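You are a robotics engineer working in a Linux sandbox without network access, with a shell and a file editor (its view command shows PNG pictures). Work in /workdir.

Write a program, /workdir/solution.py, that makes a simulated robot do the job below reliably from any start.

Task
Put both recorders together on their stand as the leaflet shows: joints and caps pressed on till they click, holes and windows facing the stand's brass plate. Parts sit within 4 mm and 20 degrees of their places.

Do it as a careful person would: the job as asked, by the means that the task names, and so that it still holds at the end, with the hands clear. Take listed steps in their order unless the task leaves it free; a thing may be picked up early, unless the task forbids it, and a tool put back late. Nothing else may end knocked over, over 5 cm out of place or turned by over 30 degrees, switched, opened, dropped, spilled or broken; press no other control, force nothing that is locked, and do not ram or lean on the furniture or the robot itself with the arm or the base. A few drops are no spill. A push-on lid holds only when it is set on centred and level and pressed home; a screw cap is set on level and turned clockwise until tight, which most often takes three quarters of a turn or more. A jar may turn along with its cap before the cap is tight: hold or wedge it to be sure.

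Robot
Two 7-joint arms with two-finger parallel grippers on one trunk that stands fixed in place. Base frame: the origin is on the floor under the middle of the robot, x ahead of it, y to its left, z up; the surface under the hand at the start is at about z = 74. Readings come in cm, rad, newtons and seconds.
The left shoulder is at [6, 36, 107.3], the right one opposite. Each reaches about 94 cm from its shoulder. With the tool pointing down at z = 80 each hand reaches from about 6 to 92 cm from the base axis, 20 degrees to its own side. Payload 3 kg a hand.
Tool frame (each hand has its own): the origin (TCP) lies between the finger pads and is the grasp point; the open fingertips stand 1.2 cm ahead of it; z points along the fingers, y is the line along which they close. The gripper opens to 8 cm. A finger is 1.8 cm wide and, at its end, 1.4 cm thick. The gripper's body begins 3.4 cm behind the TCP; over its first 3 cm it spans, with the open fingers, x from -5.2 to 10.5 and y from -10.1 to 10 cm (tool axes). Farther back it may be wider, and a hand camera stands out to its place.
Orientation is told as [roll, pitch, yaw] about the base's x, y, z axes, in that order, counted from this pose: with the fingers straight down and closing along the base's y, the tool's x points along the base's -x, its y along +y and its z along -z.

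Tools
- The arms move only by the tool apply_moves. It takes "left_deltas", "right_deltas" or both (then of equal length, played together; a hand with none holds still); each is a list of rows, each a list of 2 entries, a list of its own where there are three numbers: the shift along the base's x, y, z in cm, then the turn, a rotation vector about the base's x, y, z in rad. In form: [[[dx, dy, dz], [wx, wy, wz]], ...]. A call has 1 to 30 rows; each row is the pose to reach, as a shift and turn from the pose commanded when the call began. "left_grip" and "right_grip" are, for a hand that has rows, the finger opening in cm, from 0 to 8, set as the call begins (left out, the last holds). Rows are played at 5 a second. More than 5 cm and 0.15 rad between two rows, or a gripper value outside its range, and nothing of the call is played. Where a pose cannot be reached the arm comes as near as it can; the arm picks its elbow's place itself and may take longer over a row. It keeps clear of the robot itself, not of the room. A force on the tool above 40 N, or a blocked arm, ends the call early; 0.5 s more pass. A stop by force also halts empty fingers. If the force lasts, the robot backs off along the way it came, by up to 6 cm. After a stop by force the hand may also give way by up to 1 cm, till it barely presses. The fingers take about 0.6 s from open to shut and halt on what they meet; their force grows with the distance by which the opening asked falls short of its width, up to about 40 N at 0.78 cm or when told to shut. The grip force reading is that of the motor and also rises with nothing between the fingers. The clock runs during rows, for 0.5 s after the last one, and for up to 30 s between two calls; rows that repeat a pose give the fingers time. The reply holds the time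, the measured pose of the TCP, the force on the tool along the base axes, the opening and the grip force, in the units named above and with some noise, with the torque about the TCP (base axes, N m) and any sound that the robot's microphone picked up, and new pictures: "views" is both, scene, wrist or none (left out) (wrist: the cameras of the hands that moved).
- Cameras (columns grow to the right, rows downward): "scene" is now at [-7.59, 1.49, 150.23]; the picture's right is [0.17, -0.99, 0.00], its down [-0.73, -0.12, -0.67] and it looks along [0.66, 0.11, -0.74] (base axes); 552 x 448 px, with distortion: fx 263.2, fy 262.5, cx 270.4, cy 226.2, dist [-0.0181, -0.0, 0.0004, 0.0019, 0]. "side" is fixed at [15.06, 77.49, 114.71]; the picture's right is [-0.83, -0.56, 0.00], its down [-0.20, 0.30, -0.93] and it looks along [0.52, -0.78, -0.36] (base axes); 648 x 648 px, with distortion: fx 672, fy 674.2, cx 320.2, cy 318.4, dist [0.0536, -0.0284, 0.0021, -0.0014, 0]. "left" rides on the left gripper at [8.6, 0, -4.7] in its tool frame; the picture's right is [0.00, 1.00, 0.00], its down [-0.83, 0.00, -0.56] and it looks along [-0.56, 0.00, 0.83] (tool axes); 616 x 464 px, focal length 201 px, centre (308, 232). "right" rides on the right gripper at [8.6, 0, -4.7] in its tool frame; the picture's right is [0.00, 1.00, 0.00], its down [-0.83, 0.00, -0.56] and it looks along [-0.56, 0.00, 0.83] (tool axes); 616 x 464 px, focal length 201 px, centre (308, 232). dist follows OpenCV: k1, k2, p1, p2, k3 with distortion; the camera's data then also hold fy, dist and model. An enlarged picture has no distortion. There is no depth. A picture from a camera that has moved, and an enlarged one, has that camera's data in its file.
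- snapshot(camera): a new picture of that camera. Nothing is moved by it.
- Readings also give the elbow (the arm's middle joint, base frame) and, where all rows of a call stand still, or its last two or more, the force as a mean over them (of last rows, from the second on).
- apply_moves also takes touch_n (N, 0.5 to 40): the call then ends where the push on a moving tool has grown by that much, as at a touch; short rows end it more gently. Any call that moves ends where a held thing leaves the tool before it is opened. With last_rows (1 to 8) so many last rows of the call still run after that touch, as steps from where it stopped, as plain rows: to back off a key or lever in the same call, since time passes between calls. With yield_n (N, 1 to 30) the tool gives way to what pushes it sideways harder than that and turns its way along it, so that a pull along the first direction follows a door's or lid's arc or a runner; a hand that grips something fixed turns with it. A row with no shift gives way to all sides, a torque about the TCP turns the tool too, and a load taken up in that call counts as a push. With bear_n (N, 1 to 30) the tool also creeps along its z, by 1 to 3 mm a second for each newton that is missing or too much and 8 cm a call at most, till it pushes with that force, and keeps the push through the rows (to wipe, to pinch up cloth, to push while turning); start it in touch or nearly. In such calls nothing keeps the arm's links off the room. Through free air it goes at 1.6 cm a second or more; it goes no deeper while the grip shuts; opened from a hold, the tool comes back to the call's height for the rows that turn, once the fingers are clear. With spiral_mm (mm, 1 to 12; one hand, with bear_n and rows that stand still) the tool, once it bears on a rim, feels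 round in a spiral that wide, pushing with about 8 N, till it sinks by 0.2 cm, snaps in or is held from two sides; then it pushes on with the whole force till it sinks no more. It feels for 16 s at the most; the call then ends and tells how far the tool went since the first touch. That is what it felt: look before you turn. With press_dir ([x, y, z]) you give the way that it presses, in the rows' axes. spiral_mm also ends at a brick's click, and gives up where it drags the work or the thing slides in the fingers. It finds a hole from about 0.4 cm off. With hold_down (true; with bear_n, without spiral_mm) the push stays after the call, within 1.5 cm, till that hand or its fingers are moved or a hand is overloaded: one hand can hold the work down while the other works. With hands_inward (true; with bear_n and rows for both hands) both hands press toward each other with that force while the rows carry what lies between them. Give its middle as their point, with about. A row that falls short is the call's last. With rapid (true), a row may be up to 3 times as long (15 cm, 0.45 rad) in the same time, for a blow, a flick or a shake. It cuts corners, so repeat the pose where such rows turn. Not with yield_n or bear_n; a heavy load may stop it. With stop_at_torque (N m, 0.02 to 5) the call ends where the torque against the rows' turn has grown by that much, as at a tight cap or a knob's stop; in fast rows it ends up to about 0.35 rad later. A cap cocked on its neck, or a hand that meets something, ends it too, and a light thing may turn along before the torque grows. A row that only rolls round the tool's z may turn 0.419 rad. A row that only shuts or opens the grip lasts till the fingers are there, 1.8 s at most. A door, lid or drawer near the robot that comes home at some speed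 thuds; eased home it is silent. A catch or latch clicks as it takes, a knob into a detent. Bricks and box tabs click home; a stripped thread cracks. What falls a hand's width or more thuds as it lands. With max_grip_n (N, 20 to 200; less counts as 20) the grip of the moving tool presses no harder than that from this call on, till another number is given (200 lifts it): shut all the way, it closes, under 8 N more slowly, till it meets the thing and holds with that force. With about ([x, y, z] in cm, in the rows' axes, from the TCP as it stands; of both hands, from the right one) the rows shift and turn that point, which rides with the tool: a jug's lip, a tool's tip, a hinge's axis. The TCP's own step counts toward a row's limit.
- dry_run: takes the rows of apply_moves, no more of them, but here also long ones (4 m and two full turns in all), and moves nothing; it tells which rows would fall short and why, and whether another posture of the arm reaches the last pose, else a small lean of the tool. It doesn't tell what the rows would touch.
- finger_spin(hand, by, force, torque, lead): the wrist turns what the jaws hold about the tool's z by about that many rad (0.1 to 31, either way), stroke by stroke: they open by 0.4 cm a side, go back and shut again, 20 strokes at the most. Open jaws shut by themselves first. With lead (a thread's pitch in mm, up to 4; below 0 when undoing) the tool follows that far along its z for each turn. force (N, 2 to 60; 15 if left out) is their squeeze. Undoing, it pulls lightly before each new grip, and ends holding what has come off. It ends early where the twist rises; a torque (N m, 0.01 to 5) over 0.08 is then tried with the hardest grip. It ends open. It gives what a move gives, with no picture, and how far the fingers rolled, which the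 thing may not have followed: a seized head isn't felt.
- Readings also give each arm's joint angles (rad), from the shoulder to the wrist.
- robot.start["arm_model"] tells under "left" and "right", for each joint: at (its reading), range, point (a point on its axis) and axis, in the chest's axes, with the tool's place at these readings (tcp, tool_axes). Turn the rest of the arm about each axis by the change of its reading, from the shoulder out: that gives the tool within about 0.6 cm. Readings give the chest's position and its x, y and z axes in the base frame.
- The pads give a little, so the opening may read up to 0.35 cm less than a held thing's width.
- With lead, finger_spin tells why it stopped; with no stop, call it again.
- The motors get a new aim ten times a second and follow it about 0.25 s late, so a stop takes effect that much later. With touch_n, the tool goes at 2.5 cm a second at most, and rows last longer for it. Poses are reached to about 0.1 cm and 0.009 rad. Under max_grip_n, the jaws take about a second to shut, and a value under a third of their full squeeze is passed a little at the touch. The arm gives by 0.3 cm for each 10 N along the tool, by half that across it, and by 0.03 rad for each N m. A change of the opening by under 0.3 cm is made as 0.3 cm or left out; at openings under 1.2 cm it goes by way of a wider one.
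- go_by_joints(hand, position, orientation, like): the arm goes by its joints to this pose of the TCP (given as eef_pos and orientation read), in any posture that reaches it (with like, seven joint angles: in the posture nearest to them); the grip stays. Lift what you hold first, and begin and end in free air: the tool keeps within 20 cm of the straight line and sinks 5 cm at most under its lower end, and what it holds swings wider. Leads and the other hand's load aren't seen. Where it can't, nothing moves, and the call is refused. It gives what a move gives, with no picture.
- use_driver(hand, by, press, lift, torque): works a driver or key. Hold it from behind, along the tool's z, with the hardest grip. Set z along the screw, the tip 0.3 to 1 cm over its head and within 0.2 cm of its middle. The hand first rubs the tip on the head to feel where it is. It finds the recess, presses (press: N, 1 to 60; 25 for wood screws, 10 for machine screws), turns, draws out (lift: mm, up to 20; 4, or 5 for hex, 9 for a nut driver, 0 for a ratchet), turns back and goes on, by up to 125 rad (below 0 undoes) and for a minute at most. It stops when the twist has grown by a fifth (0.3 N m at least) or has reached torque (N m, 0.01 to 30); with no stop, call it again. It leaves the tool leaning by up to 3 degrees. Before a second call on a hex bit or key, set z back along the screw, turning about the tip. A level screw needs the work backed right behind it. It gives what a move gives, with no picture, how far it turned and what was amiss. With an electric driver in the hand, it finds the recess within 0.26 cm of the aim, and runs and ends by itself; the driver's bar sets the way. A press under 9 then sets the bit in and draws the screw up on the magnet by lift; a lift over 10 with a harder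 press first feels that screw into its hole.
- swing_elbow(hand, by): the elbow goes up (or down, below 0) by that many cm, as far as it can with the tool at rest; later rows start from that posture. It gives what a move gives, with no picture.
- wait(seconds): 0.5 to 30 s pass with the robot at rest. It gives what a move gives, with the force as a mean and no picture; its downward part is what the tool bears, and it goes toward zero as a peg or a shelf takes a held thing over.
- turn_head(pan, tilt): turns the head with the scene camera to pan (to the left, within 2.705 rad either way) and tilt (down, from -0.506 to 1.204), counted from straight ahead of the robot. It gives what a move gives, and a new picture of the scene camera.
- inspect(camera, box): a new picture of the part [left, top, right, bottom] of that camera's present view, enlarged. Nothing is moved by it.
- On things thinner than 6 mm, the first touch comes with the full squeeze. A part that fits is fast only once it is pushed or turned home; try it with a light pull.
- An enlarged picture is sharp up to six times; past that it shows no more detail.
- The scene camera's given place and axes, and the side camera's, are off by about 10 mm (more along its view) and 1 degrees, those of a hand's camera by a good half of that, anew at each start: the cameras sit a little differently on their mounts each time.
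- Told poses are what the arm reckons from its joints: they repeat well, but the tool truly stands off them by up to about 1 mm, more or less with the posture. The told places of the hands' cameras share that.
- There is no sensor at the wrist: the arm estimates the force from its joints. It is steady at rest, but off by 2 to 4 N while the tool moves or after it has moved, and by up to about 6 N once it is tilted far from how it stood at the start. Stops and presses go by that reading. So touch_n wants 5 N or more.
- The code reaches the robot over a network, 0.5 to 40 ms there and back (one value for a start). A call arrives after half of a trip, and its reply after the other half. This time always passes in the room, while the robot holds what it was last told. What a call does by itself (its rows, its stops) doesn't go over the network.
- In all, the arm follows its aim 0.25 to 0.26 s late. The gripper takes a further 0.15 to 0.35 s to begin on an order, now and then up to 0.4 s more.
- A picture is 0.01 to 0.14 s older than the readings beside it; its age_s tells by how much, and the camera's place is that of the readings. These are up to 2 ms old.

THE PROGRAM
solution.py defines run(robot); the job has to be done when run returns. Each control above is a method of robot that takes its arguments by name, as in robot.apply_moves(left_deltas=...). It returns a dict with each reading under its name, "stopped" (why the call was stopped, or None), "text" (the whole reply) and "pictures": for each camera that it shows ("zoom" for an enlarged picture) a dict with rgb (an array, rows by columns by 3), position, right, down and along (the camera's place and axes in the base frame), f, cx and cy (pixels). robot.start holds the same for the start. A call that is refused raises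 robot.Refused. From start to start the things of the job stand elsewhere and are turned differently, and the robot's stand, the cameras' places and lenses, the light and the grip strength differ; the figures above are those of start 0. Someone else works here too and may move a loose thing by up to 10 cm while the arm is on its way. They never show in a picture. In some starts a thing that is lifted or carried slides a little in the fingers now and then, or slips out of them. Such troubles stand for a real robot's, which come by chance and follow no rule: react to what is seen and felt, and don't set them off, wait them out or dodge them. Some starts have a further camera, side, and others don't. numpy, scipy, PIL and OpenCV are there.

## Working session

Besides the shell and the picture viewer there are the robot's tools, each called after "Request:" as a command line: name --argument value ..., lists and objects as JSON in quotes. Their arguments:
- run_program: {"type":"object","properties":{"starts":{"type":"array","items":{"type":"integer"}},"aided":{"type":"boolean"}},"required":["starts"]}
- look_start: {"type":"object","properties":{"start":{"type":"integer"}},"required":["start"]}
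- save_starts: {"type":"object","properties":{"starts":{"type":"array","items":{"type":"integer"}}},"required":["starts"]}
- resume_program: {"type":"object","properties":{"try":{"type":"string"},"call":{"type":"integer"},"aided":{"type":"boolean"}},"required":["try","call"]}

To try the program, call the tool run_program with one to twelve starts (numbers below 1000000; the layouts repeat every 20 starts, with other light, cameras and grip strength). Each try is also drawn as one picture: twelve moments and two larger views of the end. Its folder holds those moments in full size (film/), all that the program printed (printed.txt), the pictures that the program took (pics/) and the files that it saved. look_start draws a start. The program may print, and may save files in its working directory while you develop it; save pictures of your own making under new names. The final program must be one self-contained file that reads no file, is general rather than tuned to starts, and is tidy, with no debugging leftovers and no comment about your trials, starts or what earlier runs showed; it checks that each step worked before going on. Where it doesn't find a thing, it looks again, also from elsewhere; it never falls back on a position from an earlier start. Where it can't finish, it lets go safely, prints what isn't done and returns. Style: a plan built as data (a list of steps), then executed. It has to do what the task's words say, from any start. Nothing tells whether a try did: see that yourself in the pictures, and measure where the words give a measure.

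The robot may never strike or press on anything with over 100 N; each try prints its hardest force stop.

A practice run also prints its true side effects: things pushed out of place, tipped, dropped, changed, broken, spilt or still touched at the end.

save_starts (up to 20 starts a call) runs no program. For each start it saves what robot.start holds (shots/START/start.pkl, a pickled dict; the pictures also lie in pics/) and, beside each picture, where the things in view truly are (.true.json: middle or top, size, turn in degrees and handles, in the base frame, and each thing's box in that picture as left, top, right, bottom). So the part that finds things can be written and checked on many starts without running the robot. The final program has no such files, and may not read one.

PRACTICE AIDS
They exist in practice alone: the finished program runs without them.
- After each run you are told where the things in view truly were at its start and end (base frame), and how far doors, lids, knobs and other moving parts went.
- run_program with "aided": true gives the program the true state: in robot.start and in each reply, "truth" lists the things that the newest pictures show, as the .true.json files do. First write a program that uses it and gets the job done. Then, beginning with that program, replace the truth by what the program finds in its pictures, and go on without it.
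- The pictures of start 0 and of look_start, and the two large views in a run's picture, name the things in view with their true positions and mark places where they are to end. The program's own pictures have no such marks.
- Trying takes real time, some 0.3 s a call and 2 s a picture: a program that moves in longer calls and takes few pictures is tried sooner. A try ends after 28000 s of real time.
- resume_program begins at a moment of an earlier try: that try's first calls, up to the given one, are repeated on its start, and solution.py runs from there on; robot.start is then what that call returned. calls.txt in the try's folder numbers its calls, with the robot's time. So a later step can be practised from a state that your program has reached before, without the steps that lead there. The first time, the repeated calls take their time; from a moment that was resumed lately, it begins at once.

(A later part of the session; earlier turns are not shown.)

```bash
cd /workdir; cat src/00_head.py src/35_things.py src/40_vision.py src/45_search.py
```

```text
"""Puts a sopranino and a descant recorder together on their stand, in the leaflet's order."""
from dataclasses import dataclass
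from functools import cached_property
from itertools import islice, product, takewhile
from typing import Callable

import cv2
import numpy as np
from numpy.linalg import inv, norm
from scipy.ndimage import gaussian_filter1d
from scipy.spatial.distance import cdist
from scipy.spatial.transform import Rotation


class Trouble(Exception):
    """Something did not go as it should."""


class NoWay(Trouble):
    """An arm cannot get to where it should go."""


# ---------------------------------------------------------------- the things of the job

TABLE = 74.0
STAND_TOP = 2.6
BRUSH = 0.25    # the fingertips may brush the table and the boards: as obstacles these count as that much lower


def held_by_ends(grasp):
    return abs(grasp[2, 1]) > 0.9


class Thing:
    """A thing in the room: its looks, the obstacles it makes, and its pose once it is found."""

    def __init__(self, name, shape, blocks=(), pivot=0.0):
        self.name, self.shape, self.blocks = name, shape, list(blocks)
        self.pivot = pivot      # height on its axis about which turns are told
        self.bearer = None      # the hand or the stand with which it moves
        self.local = None       # its pose on the bearer, or in the room if it has none
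        self.marks = True       # whether its turn about its axis is known
        self.tally = np.zeros((2, 3))   # by kind, its edge points that the last fit bore out, and that were in sight

    @property
    def pose(self):
        return self.bearer.pose @ self.local if self.bearer else self.local

    @pose.setter
    def pose(self, P):
        self.local = inv(self.bearer.pose) @ P if self.bearer else P

    def pass_to(self, bearer):
        self.bearer, self.pose = bearer, self.pose

    @property
    def support(self):
        return self.tally[0].sum() / (self.tally[1].sum() + 2)

    @property
    def middle(self):
        return at(self.pose, self.pivot * Z)

    def solids(self, P=None):
        P = self.pose if P is None else P
        return [] if P is None else [(P @ place, half, is_round) for place, half, is_round in self.blocks]


class Part(Thing):
    """A recorder part: z runs from its lower end up its axis, and its holes or window face along x."""

    def __init__(self, name, profile, sites, holes=(), window=None, beak=None):
        shape = Shape()
        shape.lathe(profile)
        if beak:                # above this height it is not round
            shape.cones = [cone for cone in shape.cones if cone[3] < beak]
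            shape.creases = shape.creases[shape.creases[:, 2] < beak]
        self.profile = np.array(profile, float)[:, :2]
        self.length, self.radius = self.profile.max(0)
        self.cradled = self.length > 8      # the long parts lie between posts on the boards
        self.sites = sites      # heights at which the pads get a good hold
        for z, raised, rings in holes:
            shape.hole(z, self.radius_at(z) + raised, rings)
        if window:
            height, half_width, low, high, inside, outside = window
            shape.patch((height, 0, (low + high) / 2), Y * half_width, Z * (high - low) / 2, inside, outside, mark=True)
        self.keyed = bool(holes or window)
        cuts = np.linspace(0, self.length, int(self.length / 4.6) + 2 + self.keyed)
        blocks = [drum(pose(), self.radius_at(np.linspace(a, b, 40)).max(), a, b) for a, b in zip(cuts, cuts[1:])]
        super().__init__(name, shape, blocks, self.length / 2)
        self.marks = False
        self.home = False       # whether it has been pressed home in its joint
        self.misses = []        # tool poses at which the fingers failed to take it

    @property
    def ends(self):
        return apply(self.pose, [0 * Z, self.length * Z])

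    def radius_at(self, z):
        return np.interp(z, self.profile[:, 0] + np.arange(len(self.profile)) * 1e-6, self.profile[:, 1], 0, 0)

    def opening(self, grasp=np.eye(4)):
        """The fingers' gap for going round it."""
        return 0.8 + (self.length if held_by_ends(grasp) else 2 * self.radius)

    def width_at(self, grasp):
        return self.length if held_by_ends(grasp) else 2 * self.radius_at(grasp[2, 3] + np.linspace(-0.7, 0.7, 15)).max()

    def balls(self):
        z = np.linspace(0.6, self.length - 0.6, int(self.length / 0.9) + 1)
        radii = self.radius_at(z[:, None] + np.linspace(-0.6, 0.6, 7)).max(1)
        return np.c_[np.zeros((len(z), 2)), z, radii]


def make_parts():
    B, C, K, H = BROWN, CREAM, BLACK, HOLLOW

    def ringed(radius, width=0.158):
        return [(radius, K, C), (radius + width, C, B)]

    return [
        Part("cream body",
             [(0, 0, H), (0, .4, K), (0, 1.22, K), (.22, 1.22, K), (1.0, .905, C), (2.62, .8, C), (3.23, .995, C),
              (4.02, .995, C), (4.44, .815, C), (15.69, .955, C), (15.69, .745, CORK), (16.9, .745, CORK),
              (16.9, 0, CORK)],
             sites=(7.3, 9.5, 11.9, 14.6),
             holes=[(3.62, 0, [(.246, K, C)])] + [(5.835 + 1.558 * k, 0, [(.293, K, C)]) for k in range(6)]),
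        Part("cream head",
             [(0, 0, H), (0, .705, K), (0, 1.015, K), (.21, 1.157, K), (1.22, 1.157, K), (1.64, 1.024, C),
              (1.95, .98, C), (5.76, .93, K), (6.0, 1.096, K), (6.685, 1.096, K), (6.785, .894, K), (7.54, .874, K),
              (8.9, .577, K), (8.9, 0, K)],
             sites=(0.8, 2.9, 3.78, 6.35), window=(.96, .422, 3.625, 5.544, K, C), beak=7.5),
        Part("cream cap",
             [(0, 0, H), (0, .936, C), (0, 1.132, C), (2.556, 1.086, C), (2.7, .927, C), (2.7, 0, C)],
             sites=(0.3, 1.35, 2.3)),
        Part("brown foot",
             [(0, 0, H), (0, .528, C), (0, 1.6, C), (.41, 1.6, C), (1.206, 1.144, B), (2.98, .947, B), (3.59, 1.068, B),
              (4.095, 1.349, B), (5.49, 1.349, C), (5.8, 1.204, C), (5.8, .907, H), (5.8, 0, H)],
             sites=(2.5, 4.8), holes=[(4.74, 0, ringed(.23, .122))]),
        Part("brown body",
             [(0, 0, CORK), (0, .793, CORK), (1.275, .793, B), (1.275, .976, B), (16.4, 1.177, B), (16.4, .977, CORK),
              (18, .977, CORK), (18, 0, CORK)],
             sites=(6.3, 8.4, 10.5, 12.5, 15.3),
             holes=[(z, .04, ringed(r)) for z, r in ((3.275, .185), (5.285, .26), (7.295, .211), (9.51, .286),
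                                                     (11.53, .286), (13.55, .236))]),
        Part("brown head",
             [(0, 0, H), (0, 1.065, C), (0, 1.3, C), (.305, 1.556, C), (1.73, 1.556, C), (2.216, 1.343, B),
              (2.61, 1.242, B), (7.595, 1.196, C), (7.985, 1.484, C), (8.8, 1.484, C), (8.9, 1.229, C),
              (10.02, 1.183, C), (11.7, .833, C), (11.7, 0, C)],
             sites=(1.05, 3.7, 5.15, 8.55), window=(1.272, .559, 4.79, 6.823, C, B), beak=10.0),
        Part("brown cap",
             [(0, 0, H), (0, 1.244, B), (0, 1.472, B), (3.36, 1.413, B), (3.5, 1.26, B), (3.5, 0, B)],
             sites=(0.5, 1.75, 2.8))]


PEGS = {"thin peg": (5.01, 0.795, 0.327), "thick peg": (-5.01, 0.795, 0.427)}   # x and y on the stand, radius
PEG_HEIGHT = 3.15


def make_stand(covered=()):
    """The stand's frame lies on the table, with the brass plate toward -y; covered pegs are left out."""
    shape = Shape()
    shape.slab(10.0, 4.485, 0.72, STAND_TOP + 0.03, 0.25, WOOD, WOOD)
    shape.patch((0, -3.215, STAND_TOP + 0.03), X * 3.02, Y * 0.713, BRASS, WOOD)
    blocks = [box(shift(z=STAND_TOP / 2), (20, 9, STAND_TOP))]
    for x, y, radius in (peg for name, peg in PEGS.items() if name not in covered):
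        low, top = STAND_TOP + 0.03, STAND_TOP + PEG_HEIGHT
        shape.lathe([(low, 0, CORK), (low, radius, CORK), (top - 0.1, radius, CORK), (top, radius - 0.1, CORK),
                     (top, 0, CORK)], (x, y, 0))
        blocks.append(drum(shift(x, y), radius, low, top))
    return Thing("stand", shape, blocks, STAND_TOP)


def make_board(name, cradles):
    """A parts board; cradles are (x, y, half the gap between the two posts, their height)."""
    shape = Shape()
    shape.slab(9.5, 11.0, 0, 0.6, 0, SLATE, CORK)
    posts = [box(shift(x + side * (gap + 0.2), y, height / 2), (0.4, 0.8, height))
             for x, y, gap, height in cradles for side in (1, -1)]
    return Thing(name, shape, [box(shift(z=0.3 - BRUSH), (19, 22, 0.6))] + posts)


def make_boards():
    return [make_board("sopranino board", [(5.96, -3.0, .87, 2.4), (5.96, 5.2, .96, 2.4),
                                           (-5.04, 1.8, 1.0, 2.4), (-5.04, 4.75, .97, 2.4)]),
            make_board("descant board", [(-4.53, -6.0, 1.04, 2.7), (-4.53, 4.9, 1.18, 2.7),
                                         (4.46, 1.8, 1.27, 2.7), (4.46, 5.5, 1.23, 2.7)])]


def make_fingers(gap):
    """What a hand's camera sees of its own pads and of the edge of the hand, in the tool frame."""
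    shape = Shape()
    for side in (1, -1):
        def placed(points):
            return np.array([(x, side * (y + gap / 2), z) for x, y, z in points])

        for *ends, normal_a, normal_b, into, colour, count in (
                ((.925, .948, -.3), (.925, .946, .62), X, X, -side * Y, PALE, 8),
                ((.75, .783, -.678), (-.55, .783, -.678), -Z, -Z, -side * Y, PALE, 6),
                ((.925, .18, .922), (.925, .83, .922), X, Z, -Z, BLACK, 5),
                ((-.666, .18, -.678), (-.666, .73, -.678), -Z, -X, X, BLACK, 5)):
            shape.line(*placed(ends), normal_a, normal_b, into, BLACK, colour, count)
        for colour, points in ((BLACK, product([.925], (.18, .48, .83), (-.45, .15, .75))),
                               (BLACK, product((-.45, .35), (.18, .68), [-.678])),
                               (PALE, product([.925], [1.15], (-.4, -.1, .2, .5))),
                               (PALE, product((-.25, .45), (1.03, 1.28), [-.8]))):
            shape.sample(placed(points), X, colour)
    shape.line((1.665, -3.5, -3.536), (1.665, 3.5, -3.536), X, Z, -Z, PALE, PALE, 16, weight=0.5)
    return Thing("fingers", shape)

# ---------------------------------------------------------------- pictures and edge fitting

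def signature(rgb):
    """Log brightness and two log colour ratios."""
    g = np.log(np.asarray(rgb, np.float32) + 8)
    return np.stack([g.mean(-1), g[..., 0] - g[..., 1], g[..., 2] - g[..., 1]], -1)


class View:
    """A picture without distortion, and where it was taken from."""

    def __init__(self, picture, told, error, white):
        self.rgb = np.asarray(picture["rgb"], np.float32)
        self.f, self.centre = picture["f"], np.array([picture["cx"], picture["cy"]]) - 0.5
        self.told, self.error = told, error     # the camera's pose as reckoned, and what corrects its mount
        self.slack = np.eye(4)                  # what corrects this one picture
        self.white = white                      # the table top's signature in this camera
        self.screens = []                       # obstacles that may hide things, each with its owner

    @property
    def pose(self):
        return self.told @ self.error @ self.slack

    def pixels(self, local):
        return self.f * local[..., :2] / np.maximum(local[..., 2:], 1e-3) + self.centre

    def project(self, points):
        return self.pixels(apply(inv(self.pose), points))

    def inside(self, uv, border=2):
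        return ((uv > border) & (uv < np.array(self.rgb.shape[1::-1]) - 1 - border)).all(-1)

    def colours(self, uv):
        flat = uv.reshape(len(uv), -1, 2).astype(np.float32)
        return cv2.remap(self.rgb, flat, None, cv2.INTER_LINEAR, borderMode=cv2.BORDER_REPLICATE).reshape(*uv.shape[:-1], 3)

    def screened(self, points, owner=None):
        return screened(self.pose[:3, 3], points, [solid for thing, solid in self.screens if thing is not owner])


def screened(eyes, points, solids):
    """Which of the points lie behind one of the solids, these taken as boxes."""
    if not solids or not len(points):
        return np.zeros(len(points), bool)
    back = inv(np.array([P for P, _, _ in solids]))
    half = np.array([half * ([0.85, 0.85, 1] if is_round else 1) for _, half, is_round in solids])[:, None]
    eye = apply(back, np.atleast_2d(eyes))
    ray = apply(back, points) - eye + 1e-9
    enter, leave = ((-half * np.sign(ray) - eye) / ray).max(-1), ((half * np.sign(ray) - eye) / ray).min(-1)
    return ((enter < leave) & (enter > 0) & ((1 - enter) * norm(ray, axis=-1) > 0.05)).any(0)


class Lines:
    """Short lines across a thing's edges in a view, with the evidence for an edge along each."""
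    STEPS = np.arange(-24, 25)

    def __init__(self, view, thing, reach):
        self.view, self.thing = view, thing
        to_camera = inv(view.pose) @ thing.pose
        eye = inv(to_camera)[:3, 3]
        rows = thing.shape.edges(eye, thing.marks)
        self.index = np.flatnonzero(rows[:, 10])
        local = apply(to_camera, rows[self.index, :3])
        self.index = self.index[view.inside(view.pixels(local), 5) & (local[:, 2] > 1)]
        self.index = self.index[~view.screened(apply(thing.pose, rows[self.index, :3]), thing)]
        rows = rows[self.index]
        self.points, self.weight, self.kind = rows[:, :3], rows[:, 10], rows[:, 11]
        if not len(rows):
            return
        local = apply(to_camera, self.points)
        self.start = view.pixels(local)
        along, inward = (view.pixels(apply(to_camera, self.points + 0.01 * rows[:, k:k + 3])) - self.start for k in (3, 6))
        along = unit(along)
        self.normal = along[:, ::-1] * [1, -1]
        self.normal *= -np.sign((self.normal * inward).sum(1, keepdims=True) + 1e-12)
        scale = view.f / local[:, 2]
        self.step = np.maximum(0.5, reach * scale / 20)
        self.size = self.step / scale
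        sideways = np.linspace(-1, 1, 5) * np.clip(0.09 * scale, 1, 6)[:, None]
        uv = (self.start[:, None, None] + (self.step[:, None] * self.STEPS)[..., None, None] * self.normal[:, None, None]
              + sideways[:, None, :, None] * along[:, None, None])
        rgb = view.colours(uv).mean(2)
        slope = gaussian_filter1d(rgb, 1.5, axis=1, order=1, mode="nearest") * 3.8
        grey = slope.mean(-1)
        self.strength = (np.hypot(grey, 2.5 * norm(slope - grey[..., None], axis=-1))
                         / (rgb.mean(-1).mean(1, keepdims=True) + 40))
        within = signature(rgb[:, np.maximum(np.arange(len(self.STEPS)) - 4, 0)])
        expected = self.palette(to_camera, eye)[rows[:, 9].astype(int)][:, None]
        mismatch = np.nan_to_num((((within - expected) / [0.5, 0.09, 0.09]) ** 2).sum(-1), nan=1.0)
        s = self.strength
        peak = np.pad((s[:, 1:-1] >= s[:, :-2]) & (s[:, 1:-1] > s[:, 2:]), ((0, 0), (1, 1)))
        self.evidence = peak * s ** 2 / (s ** 2 + 0.07 ** 2) * (0.25 + 0.75 * np.exp(-mismatch / 2))
        below, above = np.roll(s, 1, 1), np.roll(s, -1, 1)
        self.place = self.STEPS + peak * np.clip((above - below) / (2 * (2 * s - above - below) + 1e-9), -0.5, 0.5)
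< truncated lines 305-340 >
... = trust > np.where(self.kind == FLANK, 0.14, 0.2)     # glossy flanks mirror their surroundings
        return np.array([np.bincount(self.kind.astype(int), counts, 3) for counts in (borne, np.ones(len(borne)))])

    def agreement(self, places, width):
        """The summed evidence for each of many sets of edge places."""
        table = gaussian_filter1d(self.evidence, width, axis=1, mode="constant") * width * 2.5
        column = np.clip(np.rint(places).astype(int) - self.STEPS[0], 0, len(self.STEPS) - 1)
        return np.minimum(table, 1)[np.arange(len(table)), column] @ self.weight


def fit(pairs, doubts, reaches=(0.6, 0.25, 0.1), mounts=(0, 0), slack=(0.12, 0.002)):
    """Moves things and cameras till the edges agree in all (view, thing) pairs; returns the covariance.

    doubts tells how far off each thing may be, along and about its own axes; mounts tells the same for
    each camera's mount, and slack for each of several views."""
    errors = {id(view.error): (view.error, mounts) for view, _ in pairs}
    errors.update({id(view.slack): (view.slack, slack if len(dict(pairs)) > 1 else (0, 0)) for view, _ in pairs})
    blocks = {key: slice(6 * k, 6 * k + 6) for k, key in enumerate([*doubts, *errors])}
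    doubt = np.concatenate([*doubts.values(), *(np.repeat(size, 3) for _, size in errors.values())]) + 1e-6
    total = np.zeros(len(doubt))

    def system(lines):
        place, by_thing, by_camera = lines.linearised()
        J = np.zeros((len(place), len(doubt)))
        J[:, blocks[lines.thing]] = by_thing
        J[:, blocks[id(lines.view.error)]] = J[:, blocks[id(lines.view.slack)]] = by_camera
        return place, J

    def advance(step):
        total[:] += step
        for thing in doubts:
            thing.pose = thing.pose @ shift(z=thing.pivot) @ twist(step[blocks[thing]]) @ shift(z=-thing.pivot)
        for key, (error, _) in errors.items():
            error[:] = error @ twist(step[blocks[key]])

    def best_of_trials(found):
        rng, step = np.random.default_rng(0), np.zeros(len(doubt))
        linear = [(lines, system(lines)[1]) for lines in found]
        for spread, width in ((1.2, 3.0), (1.0, 2.0), (0.4, 1.5), (0.15, 1.2)):
            for block in blocks.values():
                touched = [(lines, J) for lines, J in linear if J[:, block].any()]
                if touched and doubt[block].max() > 0.03:
                    trials = np.tile(step, (500, 1))
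                    varied = rng.random((499, 6)) < rng.uniform(0.15, 1, (499, 1))
                    trials[1:, block] += rng.normal(0, spread, (499, 6)) * doubt[block] * varied
                    score = sum(lines.agreement(trials @ J.T, width) for lines, J in touched)
                    step = trials[np.argmax(score - 0.5 * (((total + trials) / doubt) ** 2).sum(1))]
        return step

    for reach in reaches:
        found = [lines for lines in (Lines(view, thing, reach) for view, thing in pairs) if len(lines.points)]
        if reach > 0.3:
            advance(best_of_trials(found))
        for width in (5, 3.5, 2.5, 2):
            H, b = np.diag(doubt ** -2.0), -total / doubt ** 2
            for lines in found:
                place, J = system(lines)
                offset, trust = lines.matched(place, np.maximum(width, 0.025 / lines.size))
                noise = np.hypot(0.02 / lines.size, np.maximum(0.4 / lines.step, 0.5))
                w = trust * lines.weight / noise ** 2 / max(1, len(place) / 60)
                H, b = H + J.T @ (J * w[:, None]), b + J.T @ (w * offset)
            advance(np.linalg.solve(H, b))
    for thing in doubts:
        thing.tally = sum((lines.tally() for lines in found if lines.thing is thing), np.zeros((2, 3)))
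    return inv(H)


def fit_camera_to_fingers(pairs):
    """Corrects the error that the views share: by the dark pads on their pale fingers, then by their edges."""
    across, along = np.arange(-2.16, 2.2, 0.12), np.arange(-3.2, 3.2, 0.16)
    shifts = np.array(list(product(across, across, along)))
    contrast = -0.02 * (shifts ** 2).sum(1)
    for view, fingers in pairs:
        samples = fingers.shape.samples
        local = apply(inv(view.told) @ fingers.pose, samples[:, :3])
        for part in np.array_split(np.arange(len(shifts)), 4):
            level = signature(view.colours(view.pixels(local - shifts[part, None])))[..., 0]
            contrast[part] += level[:, samples[:, 6] == PALE].mean(1) - level[:, samples[:, 6] == BLACK].mean(1)
    pairs[0][0].error[:] = pose(p=shifts[contrast.argmax()])
    for reaches in ((0.4, 0.25), (0.15, 0.1)):
        fit(pairs, {fingers: np.zeros(6) for _, fingers in pairs}, reaches, mounts=(0.15, 0.008), slack=(0, 0))
    return min(fingers.support for _, fingers in pairs) > 0.65


# ---------------------------------------------------------------- finding things by their colours

# Signatures of the materials against the table top: (colours that look so, mean, spread).
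TONES = [([PALE], (-0.05, 0, 0), (0.3, 0.012, 0.016)), ([PALE], (-0.6, 0, -0.005), (0.3, 0.016, 0.022)),
         ([SLATE], (-0.8, -0.052, 0.076), (0.3, 0.018, 0.022)), ([BLACK], (-1.4, 0.005, 0.035), (0.25, 0.025, 0.035)),
         ([CORK], (-0.6, 0.195, -0.3), (0.3, 0.035, 0.045)), ([BRASS], (-0.6, 0.21, -0.65), (0.3, 0.04, 0.15)),
         ([WOOD], (-0.95, 0.27, -0.19), (0.22, 0.05, 0.055)), ([CREAM], (-0.2, 0.04, -0.093), (0.35, 0.016, 0.026)),
         ([BROWN], (-1.3, 0.28, -0.1), (0.28, 0.08, 0.04)),
         ([BROWN, WOOD], (-0.8, 0.14, -0.06), (0.25, 0.04, 0.035)),
         ([BROWN, HOLLOW], (-2.3, 0.33, -0.13), (0.4, 0.16, 0.08)),
         ([CREAM, HOLLOW], (-1.05, 0.05, -0.115), (0.3, 0.022, 0.035))]
SPOTS = np.array(list(product(np.arange(22, 98, 0.7), np.arange(-66, 66, 0.7), [TABLE + 2])))


class Scan(View):
    """A view in which things can be looked for by their colours."""

    def table_tone(self):
        uv = self.project(SPOTS[(SPOTS[:, 0] < 80) & (abs(SPOTS[:, 1]) < 50)] - 2 * Z)
        tones = signature(self.colours(uv[self.inside(uv)]))
        return np.median(tones[tones[:, 0] > np.percentile(tones[:, 0], 70) - 0.35], 0)

    @cached_property
    def maps(self):
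        """A map for each colour: from -1 (not that colour) to 1, and 0 where unknown."""
        tones = cv2.split(signature(cv2.GaussianBlur(self.rgb, (0, 0), 0.8)))
        like, total = np.zeros((HOLLOW + 1,) + tones[0].shape, np.float32), 0.002
        for colours, means, spreads in TONES:
            off = sum(((tone - float(white + mean)) / spread) ** 2
                      for tone, white, mean, spread in zip(tones, self.white, means, spreads))
            one = cv2.pow(1 + off / 8, -5)
            like[colours] += one
            total += one
        maps = np.pad(np.clip(3 * like / total - 1, -1, 1), ((0, 0), (1, 1), (1, 1)))
        for owner, solid in self.screens:
            if owner is None:
                maps[:, self.outline(solid)] = 0
        return maps

    def outline(self, solid):
        P, half, is_round = solid
        ring = rot(2, np.arange(12) * np.pi / 6)[:, :2, 0] if is_round else list(product((-1, 1), repeat=2))
        local = apply(inv(self.pose) @ P, np.array([(x, y, z) for x, y in ring for z in (-1, 1)]) * (half + 0.15))
        mask = np.zeros(np.add(self.rgb.shape[:2], 2), np.uint8)
        if local[:, 2].min() > 0.5:
            cv2.fillConvexPoly(mask, cv2.convexHull(np.int32(self.pixels(local) + 1.5)), 1)
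        return mask > 0

    def account_for(self, thing):
        """Keeps the colours of a thing that is found from counting for another."""
        if not any(owner is thing for owner, _ in self.screens):
            self.screens += [(thing, solid) for solid in thing.solids()]
        for mask in map(self.outline, thing.solids()):
            if isinstance(thing, Part):
                self.maps[:, mask] = 0
            else:
                for colour in (BROWN, HOLLOW):
                    self.maps[colour, mask] = np.minimum(self.maps[colour, mask], 0.3)

    def lookup(self, maps, colours, local):
        uv = np.clip(self.pixels(local) + 1.5, 0, np.array(maps.shape[:0:-1]) - 1).astype(np.int32)
        return maps[colours, uv[..., 1], uv[..., 0]]

    def nearby(self, colours, width, points):
        """The share of these colours within about width cm of each point, or -1 out of sight."""
        local = apply(inv(self.pose), points)
        size = int(width * self.f / norm(local, axis=1).min()) | 1
        share = cv2.blur(np.float32(self.maps[list(colours)].max(0) > 0), (size, size))
        return np.where(self.inside(self.pixels(local)), self.lookup(share[None], 0, local), -1)

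    def score(self, samples, poses, least=0.0):
        """For each pose, the summed agreement of the samples that face the camera, and their summed weight."""
        to_camera, samples = np.float32(inv(self.pose) @ poses), np.float32(samples)
        local = apply(to_camera, samples[:, :3])
        eyes = -(to_camera[:, None, :3, 3] @ to_camera[:, :3, :3])[:, 0]
        facing = eyes @ samples[:, 3:6].T - (samples[:, :3] * samples[:, 3:6]).sum(1)
        facing = np.maximum(0, facing / norm(eyes - samples[:, :3].mean(0), axis=1, keepdims=True) - least)
        match = self.lookup(self.maps, samples[:, 6].astype(int), local)
        return (facing * match).sum(1), (facing * (match != 0)).sum(1)


def colour_rating(thing, scans, poses, samples=None):
    """How well the thing's colours agree with the scans at each pose; without samples, the poses are alike."""
    in_sight = [samples] * len(scans)
    if samples is None:
        samples = thing.shape.samples
        in_sight = [samples[~thing.shape.hidden(samples[:, :3], at(inv(poses[0]), scan.pose[:3, 3]))] for scan in scans]
    match, weight = np.sum([scan.score(part, poses) for scan, part in zip(scans, in_sight)], 0)
    return match / (0.7 * weight + 0.06 * len(samples) * min(2, len(scans)))


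def resting_poses(thing, scans, spots, rng):
    """Groups of poses in which the thing may rest at those of the spots that show its colours."""
    loose = isinstance(thing, Part)
    colours = np.bincount(thing.shape.samples[:, 6].astype(int))
    own = np.flatnonzero(colours > 0.1 * colours.sum()) if loose else [colours.argmax()]
    shares = np.array([scan.nearby(own, 2 if loose else 7, spots) for scan in scans])
    share = np.maximum(shares, 0).sum(0) / np.maximum(1, (shares >= 0).sum(0))
    on_table = np.max([scan.nearby((PALE, SLATE), 16, spots) for scan in scans], 0) > 0.15
    seeds = rng.permutation(spots[(share > 0.3) & on_table] * [1, 1, 0])[:700 if loose else 400]
    turns = spin(np.arange(24) * np.pi / 12)
    groups = [turns @ shift(z=TABLE)]
    if loose:
        groups = [np.concatenate([turns @ frame(X, Z, (-thing.pivot, 0, TABLE + thing.radius + lift))
                                  for lift in (0.2, 1.2)]),
                  np.array([P for lift in (0, 0.6, STAND_TOP)
                            for P in (shift(z=TABLE + lift), frame(-Z, X, Z * (TABLE + lift + thing.length)))])]
    return [(pose(p=seeds)[:, None] @ group).reshape(-1, 4, 4) for group in groups]


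def promising(thing, scans, poses, count, rng):
    """The best few of the poses, each unlike the others and nudged till its colours agree best."""
    if not len(poses):
        return []
    loose = isinstance(thing, Part)
    few = rng.permutation(thing.shape.samples)[:90 if loose else None]
    scores = np.concatenate([colour_rating(thing, scans, part, few) for part in np.array_split(poses, len(poses) // 2000 + 1)])
    middles, pointers = at(poses, thing.pivot * Z), poses[:, :3, 2 if loose else 0]
    spread = [0.4, 0.4, 0.4, 0.12 + 0.3 / thing.pivot, 0.12 + 0.3 / thing.pivot, 0] if loose else [1, 1, 0, 0, 0, 0.15]
    found = []
    while len(found) < count and scores.max() > -9:
        best = scores.argmax()
        P = poses[best] @ shift(z=thing.pivot)
        scores[(norm(middles - middles[best], axis=1) < (2.5 if loose else 8))
               & (pointers @ pointers[best] > (0.6 if loose else 0.9))] = -9
        for scale in (1, 0.8, 0.6, 0.4, 0.3, 0.2):
            steps = np.vstack([np.zeros(6), rng.normal(0, scale, (100, 6)) * spread])
            trials = P @ pose(Rotation.from_rotvec(steps[:, 3:]).as_matrix(), steps[:, :3]) @ shift(z=-thing.pivot)
            P = P @ twist(steps[np.argsort(-colour_rating(thing, scans, trials))[:6]].mean(0))
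        found.append(P @ shift(z=-thing.pivot))
    return found


def doubt_of(thing, cm):
    """A doubt in the thing's pose that moves its ends by about that many cm."""
    if isinstance(thing, Part):
        return cm * np.array([1, 1, 1, 1 / thing.pivot, 1 / thing.pivot, 0.5 * thing.marks])
    return cm * np.array([1, 1, 0, 0, 0, 0.1])


def settle(thing, scans, candidates):
    """Gives the thing the pose at which colours and edges agree best; tells whether that is convincing."""
    def use(slacks):
        for scan, slack in zip(scans, slacks):
            scan.slack = slack

    rated, before = [], [scan.slack for scan in scans]
    for P in candidates:
        thing.pose = P
        use(slacks := np.array(before))
        fit([(scan, thing) for scan in scans], {thing: doubt_of(thing, 0.22)}, (0.5, 0.25))
        colour = colour_rating(thing, scans, thing.pose[None])[0]
        rated.append((colour + 1.5 * thing.support, colour, thing.pose, thing.tally, slacks))
    if not rated:
        return False
    _, colour, thing.pose, thing.tally, slacks = max(rated, key=lambda entry: entry[0])
    convincing = colour > 0.35 and thing.support > 0.7
    use(slacks if convincing and isinstance(thing, Part) and len(scans) < 4 else before)
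    return convincing


def search(thing, scans, spots, rng, more=()):
    """Looks for the thing at the spots and at the further poses."""
    candidates = [P for poses, count in zip(resting_poses(thing, scans, spots, rng), (7, 3))
                  for P in promising(thing, scans, poses, count, rng)]
    candidates.sort(key=lambda P: -colour_rating(thing, scans, P[None])[0])
    return settle(thing, scans, [*candidates[:4], *more])


def find_marks(part, scans):
    """Turns the part about its axis to where its holes or its window show; tells whether they do."""
    marks, turns = part.shape.marks, part.pose @ spin(np.arange(120) * np.pi / 60)
    ratings = []
    for colour in np.unique(marks[:, 6]):
        samples = marks[marks[:, 6] == colour]
        match, weight = np.sum([scan.score(samples, turns, 0.4) for scan in scans], 0)
        ratings.append(match / (weight + 0.06 * len(samples)))
    rating = gaussian_filter1d(np.min(ratings, 0), 1.0, mode="wrap")
    before = part.pose
    part.pose, part.marks = turns[rating.argmax()], True
    fit([(scan, part) for scan in scans], {part: doubt_of(part, 0.1)}, (0.25, 0.1))
    borne, seen = part.tally[:, MARK]
    if rating.max() < 0.1 or borne < 0.6 * seen + 2:
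        part.pose, part.marks = before, False
    return part.marks
```

```bash
cd /workdir; cat src/60_arm.py src/70_cell.py src/90_plan.py
```

```text
# ---------------------------------------------------------------- one arm with its hand and camera

def near_to(way):
    """A rating for the ways to a camera."""
    return lambda ways: 6 * angle_between(ways, way)


class Arm:
    """Moves one arm clear of all that the cell knows of, and takes pictures with its camera."""

    def __init__(self, cell, name):
        self.cell, self.name = cell, name
        start = cell.reading
        self.kin = Kinematics(start["arm_model"][name], np.array(start["chest position"]))
        self.side = np.sign(self.kin.shoulder[1])
        picture = start["pictures"][name]
        self.mount = inv(self.pose) @ frame(picture["along"], picture["right"], picture["position"])
        self.error = np.eye(4)      # the camera's true pose against that mount
        self.white = None           # the table top's signature in this camera
        self.focal, self.centre = picture["f"], np.array([picture["cx"], picture["cy"]])
        self.size = np.array(np.shape(picture["rgb"])[1::-1])
        postures = self.kin.postures(pose(TOOL_DOWN, self.kin.shoulder + [34, 2 * self.side, 5]))[1]
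        self.rest = postures[np.argmin(self.strain(postures) + abs(postures[:, [0, 2, 4]]).sum(1))]

    def read(self, what):
        return np.array(self.cell.reading[f"{self.name}_{what}"], float)

    @property
    def pose(self):
        return from_angles(self.read("eef_pos"), self.read("orientation"))

    @property
    def q(self):
        return self.read("joint angles")

    @property
    def gap(self):
        return float(self.read("finger_gap"))

    @property
    def force(self):
        return self.read("mean force" if f"{self.name}_mean force" in self.cell.reading else "force")

    @property
    def other(self):
        return next(arm for arm in self.cell.arms if arm is not self)

    @property
    def held(self):
        return next((part for part in self.cell.parts if part.bearer is self), None)

    def load(self):
        """The hand and what it holds, as balls in the tool frame."""
        balls = hand_balls(self.gap)
        return np.vstack([balls, carried(self.held.local, self.held.balls())]) if self.held else balls

    def balls(self, q=None, load=None):
        links = self.kin.links(self.q if q is None else q)
        return np.vstack([link_balls(self.kin, links), carried(links[3], self.load() if load is None else load)])

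    def space(self, berth=0.0, reserved=()):
        """The room left by the other arm, where it stands and in the postures reserved for it."""
        others = np.vstack([self.other.balls(q) for q in (self.other.q, *reserved)])
        return Space(self.kin, self.load(), self.cell.solids(), others + [0, 0, 0, berth])

    def screens(self):
        """Boxes for the fingers, the hand and the links, which may hide things from a camera."""
        P, reach = self.pose, self.gap / 2
        boxes = [box(P @ shift(0, side * (reach + out), z), size) for side in (1, -1)
                 for out, z, size in ((0.65, 0.15, (1.9, 1.5, 2.0)), (1.4, -2.2, (2.2, 2.4, 2.8)))]
        boxes += [box(P @ shift(z=-7), (5, 21, 7)), box(P @ shift(-3.7, 0, -6.4), (3.2, 3.2, 4)),
                  box(P @ shift(9, 0, -6), (4, 9, 4))]
        links = link_balls(self.kin, self.kin.links(self.q))
        return boxes + [box(pose(P[:3, :3], ball[:3]), [1.6 * ball[3]] * 3) for ball in links[7:]]

    # ---- judging moves

    def strain(self, q):
        """A cost for postures near the joints' stops, with a low elbow or with an upright upper arm."""
        elbow = at(self.kin.links(q)[0], self.kin.upper)
        return (10 * np.maximum(0, 0.45 - self.kin.room(q)) + 0.08 * np.maximum(0, 125 - elbow[..., 2])
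                + 3 * np.maximum(0, 0.2 - abs(q[..., 1])))

    def rate(self, ways, gap, solids, margin=0.08):
        """What it costs to take the open hand along each way (a row of poses) while the other arm rests,
        and the posture to begin in."""
        space = Space(self.kin, hand_balls(gap, 0.4), solids, self.other.balls(self.other.rest, hand_balls(8)))
        costs, starts = np.full(len(ways), np.inf), np.zeros((len(ways), 7))
        room, middle = np.full(len(ways), SKIN), ways.shape[1] // 2
        for k in np.argsort(abs(np.arange(ways.shape[1]) - middle)):
            free = room > margin
            room[free] = np.minimum(room[free], space.at_tool(ways[free, k]))
        free = np.flatnonzero(room > margin)
        effort = max(1, 200 // (len(free) + 16))
        index, q = self.kin.postures(ways[free, middle], min(14 * effort, 60))
        few = cheapest_each(index, self.strain(q), 3 * effort)
        index, q = free[index[few]], q[few]
        cost = 8 * np.maximum(0, margin + 0.35 - room[index])
        for k in (middle, -1, 0):
            there, reached = self.kin.follow(q, ways[index, k])
            spare = space.of_links(there)
            cost = cost + (self.strain(there) + np.maximum(0, 2.5 - spare)) / 3 + norm(there - q, axis=1)
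            good = reached & (spare > 0.3) & (self.kin.room(there) > 0.06)
            index, q, cost, there = index[good], q[good], cost[good], there[good]
        best = cheapest_each(index, cost)
        costs[index[best]], starts[index[best]] = cost[best], there[best]
        return costs, starts

    # ---- moving

    def travel(self, goals):
        """Goes by the joints to the first of the postures to which there is a free way; a part is carried
        low over the table if that can be done."""
        space, zones = self.space(), [(-np.inf, np.inf)]
        if self.held:
            zones = [self.cell.middle + [(-20 - more, -40, 0), (30, 40, 34 + 2 * more)] for more in (0, 6)] + zones
        way = next(filter(None, (space.path(self.q, goal, zone, self.cell.rng) for goal in goals for zone in zones)), None)
        if way is None:
            raise NoWay(f"the {self.name} arm finds no free way")
        for stop in way:
            for q in np.linspace(self.q, stop, int(abs(stop - self.q).max() / 1.3) + 2)[1:]:
                self.swing(q)

    def swing(self, q, halvings=2):
        P = self.kin.tool(q)
        try:
            reply = self.cell.call("go_by_joints", hand=self.name, position=P[:3, 3].tolist(),
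                                   orientation=to_angles(P), like=q.tolist())
        except NoWay:
            if not halvings:
                raise
            self.swing((self.q + q) / 2, halvings - 1)
            return self.swing(q, halvings - 1)
        if reply["stopped"]:
            raise Trouble(f"the {self.name} arm was {reply['stopped']}")

    def park(self):
        """Goes aside and up, out of the other arm's way."""
        if abs(self.q - self.rest).max() > 0.15:
            try:
                self.travel([self.rest])
            except NoWay:
                self.other.travel([self.other.rest])
                self.travel([self.rest])

    def make_way(self):
        """Parks, and checks from there that the stand is where it was."""
        self.park()
        self.cell.watch_stand(self)

    def rows(self, steps, grip=None, **options):
        """Plays shifts and turns, counted from the pose last commanded."""
        options[f"{self.name}_deltas"] = [[list(map(float, row[:3])), list(map(float, row[3:]))] for row in steps]
        if grip is not None:
            options[f"{self.name}_grip"] = float(grip)
        return self.cell.call("apply_moves", **options)

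    def glide(self, P, pace=1.5, **options):
        """Goes straight to the pose P, by pace cm a row at the most; tells whether it got there unhindered."""
        now = self.pose
        way = np.r_[P[:3, 3] - now[:3, 3], rotvec(P[:3, :3] @ now[:3, :3].T)]
        count = min(29, int(max(norm(way[:3]) / pace, norm(way[3:]) / 0.08)) + 1)
        reply = self.rows(np.outer(np.r_[1:count + 1, count] / count, way), **options)
        return not reply["stopped"] and norm(self.pose[:3, 3] - P[:3, 3]) < 0.6

    def grip(self, gap):
        self.rows(np.zeros((5, 6)), gap)

    # ---- looking

    def picture(self, box):
        picture = self.cell.call("inspect", camera=self.name, box=[int(v) for v in box])["pictures"]["zoom"]
        scan = Scan(picture, self.pose @ self.mount, self.error, self.white)
        scan.screens = [(thing, solid) for thing in self.cell.things for solid in thing.solids()]
        scan.screens += [(None, solid) for solid in self.screens()[:5] + self.other.screens()]
        return scan

    def look(self, points, margin=2.5):
        """An enlarged picture that holds the points with that many cm to spare."""
        local = apply(inv(self.pose @ self.mount @ self.error), np.atleast_2d(points))
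        scale = self.focal / np.maximum(local[:, 2:], 2)
        uv = np.clip(local[:, :2] * scale + self.centre, 0, self.size)
        low, high = np.maximum(uv - margin * scale, 0).min(0), np.minimum(uv + margin * scale, self.size).max(0)
        half = self.size / 2 * np.clip(((high - low) / self.size).max(), 1 / 6, 1)
        middle = np.clip((low + high) / 2, half, self.size - half)
        return self.picture(np.r_[middle - half, middle + half])

    def bring_camera(self, points, distance, rating, reserved=()):
        """Takes the camera to a free place from which it sees the points, above all the first of them;
        rating gives a cost for each way from them to the camera."""
        space = self.space(2.5, reserved)
        self.travel(q for stretch in (1, 1, 1.3, 1.7)
                    for q in islice(self.lookouts(np.atleast_2d(points), distance * stretch, rating, space), 0, 80, 40))

    def lookouts(self, points, distance, rating, space):
        """Free postures in which the camera faces the points from about that distance, the best first."""
        rng = self.cell.rng
        ways = unit(rng.normal(size=(5000, 3)))
        eyes = points.mean(0) + ways * distance * rng.uniform(0.95, 1.25, (5000, 1))
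        solids = self.cell.solids() + self.other.screens()
        hidden = [screened(eyes, point + 1.8 * unit(eyes - point), solids) for point in points]
        costs = rating(ways) + 12 * hidden[0] + 10 * np.mean(hidden, 0)
        best = np.argsort(costs * rng.uniform(0.3, 1, 5000))[:900]
        ways, eyes, costs = ways[best], eyes[best], costs[best]
        poses = frame(-ways, rng.normal(size=ways.shape), eyes) @ pose(rot(0, -0.15)) @ inv(self.mount)
        free = space.at_tool(poses) > 2.5
        index, q = self.kin.postures(poses[free], 12)
        q = q[np.argsort(costs[free][index] + self.strain(q) + 0.5 * norm(q - self.q, axis=1)
                         + 0.5 * norm((q - self.rest)[:, :3], axis=1))]
        for first in range(0, len(q), 300):
            some = q[first:first + 300]
            yield from some[(space.of_links(some) > 1) & (self.kin.room(some) > 0.1)]

    def look_at_fingers(self):
        """Finds where the camera truly sits from pictures of the hand's own pads; returns those pictures."""
        for aside in (0, 8, -12, -20):
            self.glide(moved(self.kin.tool(self.rest), aside * self.side * Y), pace=4)
            pairs = []
            for gap in (2.5, 8.0):
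                self.grip(gap)
                scan, fingers = self.picture(np.r_[self.centre - [150, -8], self.centre + [150, 232]]), make_fingers(self.gap)
                scan.screens, fingers.pose = [], self.pose
                pairs.append((scan, fingers))
            if fit_camera_to_fingers(pairs):
                return pairs
        raise Trouble(f"the {self.name} camera does not make out its own fingers")


# ---------------------------------------------------------------- the room as the robot knows it

OVERVIEWS = [(64, 22), (50, 32), (74, 12), (42, 12)]    # the middles of the areas surveyed in turn, y to each arm's side


class Cell:
    """The robot, and what is known of the things round it."""

    def __init__(self, robot):
        self.robot, self.reading, self.rng = robot, robot.start, np.random.default_rng(0)
        self.stand, self.boards, self.parts = make_stand(), make_boards(), make_parts()
        self.things = [self.stand, *self.boards, *self.parts]
        self.arms = [Arm(self, name) for name in ("left", "right")]
        self.middle = None      # between the two boards
        self.covered = []       # the pegs and parts that have a part on them
        right = min(-54, *(arm.balls()[:, 1].min() - 10 for arm in self.arms))
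        self.room = self.furniture(top=TABLE + 6, leaflet=75, right=right, left=75)

    @staticmethod
    def furniture(top, leaflet, right, left):
        """The table, the leaning leaflet with all behind it, the walls and the head's mast."""
        return [box(shift(160, 0, top - 50), (290, 400, 100)),
                box(shift(leaflet, 0, TABLE) @ pose(rot(1, 0.42)) @ shift(10, 0, 14), (20, 400, 31)),
                box(shift(leaflet + 69, 0, 100), (100, 400, 400)), box(shift(-10, 0, 120), (24, 24, 90)),
                box(shift(0, right - 50, 100), (400, 100, 400)), box(shift(0, left + 50, 100), (400, 100, 400))]

    def solids(self, without=None):
        return self.room + [solid for thing in self.things if thing is not without and thing.bearer not in self.arms
                            for solid in thing.solids()]

    def part(self, name):
        return next(part for part in self.parts if part.name == name)

    def site(self, step):
        """The thing that the step's part goes onto, the part's pose there, and how far it slides to get there."""
        if step.onto in PEGS:
            base, point, depth = self.stand, [*PEGS[step.onto][:2], STAND_TOP], PEG_HEIGHT
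        else:
            base = self.part(step.onto)
            point, depth = step.height * Z, base.length - step.height
        return base, frame(Z, -self.stand.pose[:3, 1], at(base.pose, point)), depth

    def note_done(self, step):
        """From now on the step's part moves with the stand, and hides the peg that it is on."""
        self.part(step.part).pass_to(self.stand)
        self.covered.append(step.onto)
        self.stand.shape = make_stand(self.covered).shape

    def call(self, tool, **arguments):
        try:
            reply = getattr(self.robot, tool)(**arguments)
        except self.robot.Refused as refusal:
            raise NoWay(f"{tool} was refused: {refusal}") from None
        if "left_eef_pos" in reply:
            self.reading = reply
        for arm in self.arms:
            if (part := arm.held) and arm.gap < 1.0:
                part.bearer = part.local = None
                arm.grip(part.opening())
                raise Trouble(f"the {part.name} slipped out of the fingers")
        return reply

    def overview(self, turn):
        """Two pictures of the table from each hand."""
        scans = {}
        for arm in self.arms:
            x, y = OVERVIEWS[turn % len(OVERVIEWS)]
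            centre = np.array([x, y * arm.side, TABLE + 1])
            area = centre + [(a, b, 0) for a in (-20, 20) for b in (-24, 24)]
            arm.other.park()
            scans[arm] = []
            for way in ((-0.1, 0.15 * arm.side, 1), (-0.75, -0.35 * arm.side, 1)):
                arm.bring_camera(centre, 44, near_to(way + self.rng.normal(0, 0.35 * bool(turn), 3) * [1, 1, 0]))
                scans[arm].append(scan := arm.look(area, 0))
                scan.screens = [(None, solid) for owner, solid in scan.screens if not owner or owner.bearer in self.arms]
            if arm.white is None:
                arm.white = np.mean([scan.table_tone() for scan in scans[arm]], 0)
            for scan in scans[arm]:
                scan.white = arm.white
        return scans[self.arms[0]] + scans[self.arms[1]]

    def get_bearings(self):
        """Finds out how the cameras sit, and where the stand, the boards and the parts are."""
        for arm in self.arms:
            arm.park()
        fingers = [pair for arm in self.arms for pair in arm.look_at_fingers()]
        fixtures = [self.stand, *self.boards]
        doubts = {thing: doubt_of(thing, 0.4) for thing in fixtures}
        doubts.update({thing: np.zeros(6) for _, thing in fingers})
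        for turn in range(2 * len(OVERVIEWS)):
            scans = self.overview(turn)
            if all(self.find_fixture(thing, scans) for thing in fixtures):
                self.arms[1].park()
                from_rest = [arm.look(self.stand.middle, 20) for arm in self.arms]
                fit(fingers + list(product(scans + from_rest, fixtures)), doubts, (1.6, 1.2, 0.8, 0.8, 0.4, 0.2),
                    mounts=(0.2, 0.012), slack=(0.05, 0.0015))
                if min(thing.support for thing in fixtures) > 0.8 - 0.02 * turn:
                    break
        else:
            raise Trouble("the stand and the boards were not found")
        x, y, _ = self.middle = np.mean([board.middle for board in self.boards], 0)
        self.room = self.furniture(top=TABLE - BRUSH, leaflet=x + 16.3, right=y - 63, left=y + 75)
        self.find_parts(scans)
        self.match_boards()

    def find_fixture(self, thing, scans):
        """Finds the stand or a board, near its last place if it has one; tells whether it did."""
        before = thing.pose
        if before is None:
            others = [board.middle for board in self.boards if board.pose is not None and thing is not self.stand]
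            spots = SPOTS[(norm(SPOTS[:, None] - np.reshape(others, (-1, 3)), axis=-1) > 20).all(1)]
        else:
            spots = SPOTS[norm(SPOTS - thing.middle, axis=1) < 16]
        found = before is not None and settle(thing, scans, [before]) or search(thing, scans, spots, self.rng)
        if not found:
            thing.pose = before
        elif thing is not self.stand and before is not None and thing.pose[:3, 0] @ before[:3, 0] < 0:
            thing.pose = thing.pose @ spin(np.pi)
        return found

    def watch_stand(self, arm):
        """Looks, from where the arm is, whether the stand is still in its place; if it is not, finds it."""
        stand, before = self.stand, self.stand.pose
        scan = arm.look(stand.middle, 20)
        fit([(scan, stand)], {stand: doubt_of(stand, 0.2)}, (0.5, 0.25))
        borne, seen = stand.tally.sum(1)
        if borne < 0.8 * seen - 3:
            stand.pose = before
            if not self.find_fixture(stand, [scan]) and borne < 0.5 * seen - 8:
                self.survey(stand)
                raise Trouble("the stand was not seen in its place")
        change = inv(before) @ stand.pose
        if change[0, 0] > 0 and norm(change[:2, 3]) + 5 * abs(change[1, 0]) > 1.2:
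            raise Trouble("the stand has been moved")
        stand.pose = before

    def find_parts(self, scans, more=()):
        """Finds the loose parts, the large ones first: each where it was, else round the boards and the stand,
        at one of the further poses, or anywhere on the table."""
        near = cdist(SPOTS, [thing.middle for thing in (self.stand, *self.boards)]).min(1) < 18
        table = (SPOTS[:, 0] < self.middle[0] + 16) & (SPOTS[:, 0] > self.middle[0] - 36)
        for thing in [self.stand, *sorted(self.parts, key=lambda part: (not part.bearer, -part.length))]:
            if thing is not self.stand and not thing.bearer:
                before, thing.marks = thing.pose, False
                if not (before is not None and settle(thing, scans, [before])
                        or any(search(thing, scans, SPOTS[table & area], self.rng, more) for area in (near, ~near))):
                    thing.pose = before
            for scan in scans if thing.bearer not in self.arms else ():
                scan.account_for(thing)

    def match_boards(self):
        """Tells the boards and their ways round apart by the long parts between their posts."""
        cradled = [part for part in self.parts if part.pose is not None and part.cradled]
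        axes = np.vstack([[0 * Z]] + [apply(part.pose, part.balls()[:, :3]) for part in cradled])

        def emptiness(poses):
            posts = [at(P @ place, 0 * Z) for board, P in zip(self.boards, poses) for place, _, _ in board.blocks[1:]]
            return np.minimum(cdist(posts, axes).min(1), 3.5).sum()

        options = [np.array([board.pose for board in self.boards[::order]]) @ spin(turns)
                   for order in (1, -1) for turns in product((0, np.pi), repeat=2)]
        self.boards[0].pose, self.boards[1].pose = min(options, key=emptiness)

    def survey(self, wanted, more=()):
        """Looks over the table, from further places each time, till the wanted thing is found."""
        for turn in range(2 * len(OVERVIEWS)):
            scans = self.overview(turn)
            found = [thing for thing in (self.stand, *self.boards) if self.find_fixture(thing, scans)]
            self.find_parts(scans, more)
            if wanted in found or wanted in self.parts and wanted.pose is not None:
                return
        raise Trouble(f"the {wanted.name} was not found")

    def close_up(self, arm, part):
        scan = arm.look(part.ends)
        for thing in [self.stand, *self.parts]:
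            if thing is not part:
                scan.account_for(thing)
        return scan

    def examine(self, part, *goal):
        """Looks at a loose part from close by, to tell its ends apart and to find its marks; returns the pictures."""
        if part.pose is None:
            self.survey(part, goal)
        arm = min(self.arms, key=lambda arm: norm(arm.kin.shoulder - part.middle))
        arm.other.make_way()
        heading = np.arctan2(part.pose[1, 2], part.pose[0, 2] + 1e-9) + 0.45
        heading += np.pi * (np.cos(heading) > 0)
        part.marks, scans = False, []
        for turn in (0, 2, 1, 3):
            arm.bring_camera([part.middle, *part.ends], 19 + 0.5 * part.length,
                             near_to(rot(2, heading + turn * np.pi / 2)[:, 0] + 0.85 * Z))
            scans.append(self.close_up(arm, part))
            if len(scans) == 2:
                spots = SPOTS[norm((SPOTS - part.middle)[:, :2], axis=1) < 1.6]
                if not search(part, scans, spots, self.rng, [part.pose]):
                    part.pose = None
                    raise Trouble(f"the {part.name} is not where it was")
            if len(scans) >= 2:
                board = min(self.boards, key=lambda board: norm(board.middle - part.middle))
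                fit(list(product(scans, (part, board))), {part: doubt_of(part, 0.1), board: doubt_of(board, 0.12)},
                    (0.4, 0.25, 0.1))
                if not part.keyed or find_marks(part, scans):
                    return scans
        unseen = -sum(unit(scan.pose[:3, 3] - part.middle) for scan in scans)
        part.pose = frame(part.pose[:3, 2], unseen, part.pose[:3, 3])
        return scans



# ---------------------------------------------------------------- the plan

@dataclass
class Step:
    """Something to do with a part; where it is put on, the leaflet tells onto which peg or other part."""
    action: Callable
    part: str
    onto: str = ""
    height: float = 0.0     # of the part's lower end above that of the part under it
    clicks: bool = True

    def __str__(self):
        return f"{self.action.__name__.replace('_', ' ')} ({self.part})"


PLAN = [Step(lay_ready, "cream cap"),
        Step(lay_ready, "brown foot"),
        Step(lay_ready, "brown cap"),
        Step(put_on, "cream body", "thin peg", clicks=False),
        Step(face_plate, "cream body"),
        Step(put_on, "cream head", "cream body", 15.69),
        Step(put_on, "cream cap", "cream head", 6.78),
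        Step(put_on, "brown foot", "thick peg", clicks=False),
        Step(face_plate, "brown foot"),
        Step(put_on, "brown body", "brown foot", 4.525),
        Step(face_plate, "brown body"),
        Step(put_on, "brown head", "brown body", 16.4),
        Step(put_on, "brown cap", "brown head", 8.88),
        Step(face_plate, "cream body"),
        Step(face_plate, "brown body")]


def run(robot):
    cell, to_do = Cell(robot), list(PLAN)
    try:
        cell.get_bearings()
        while to_do:
            to_do[0].action(cell, to_do[0])
            print(f"Done: {to_do.pop(0)}.")
    except Trouble as trouble:
        print(f"Stopped: {trouble}. Not done: {', '.join(map(str, to_do))}.")
    for arm in sorted(cell.arms, key=lambda arm: arm.held is None):
        try:
            if arm.held:
                set_down(arm)
            arm.park()
        except Trouble as trouble:
            print(f"The {arm.name} hand is not clear: {trouble}.")
```

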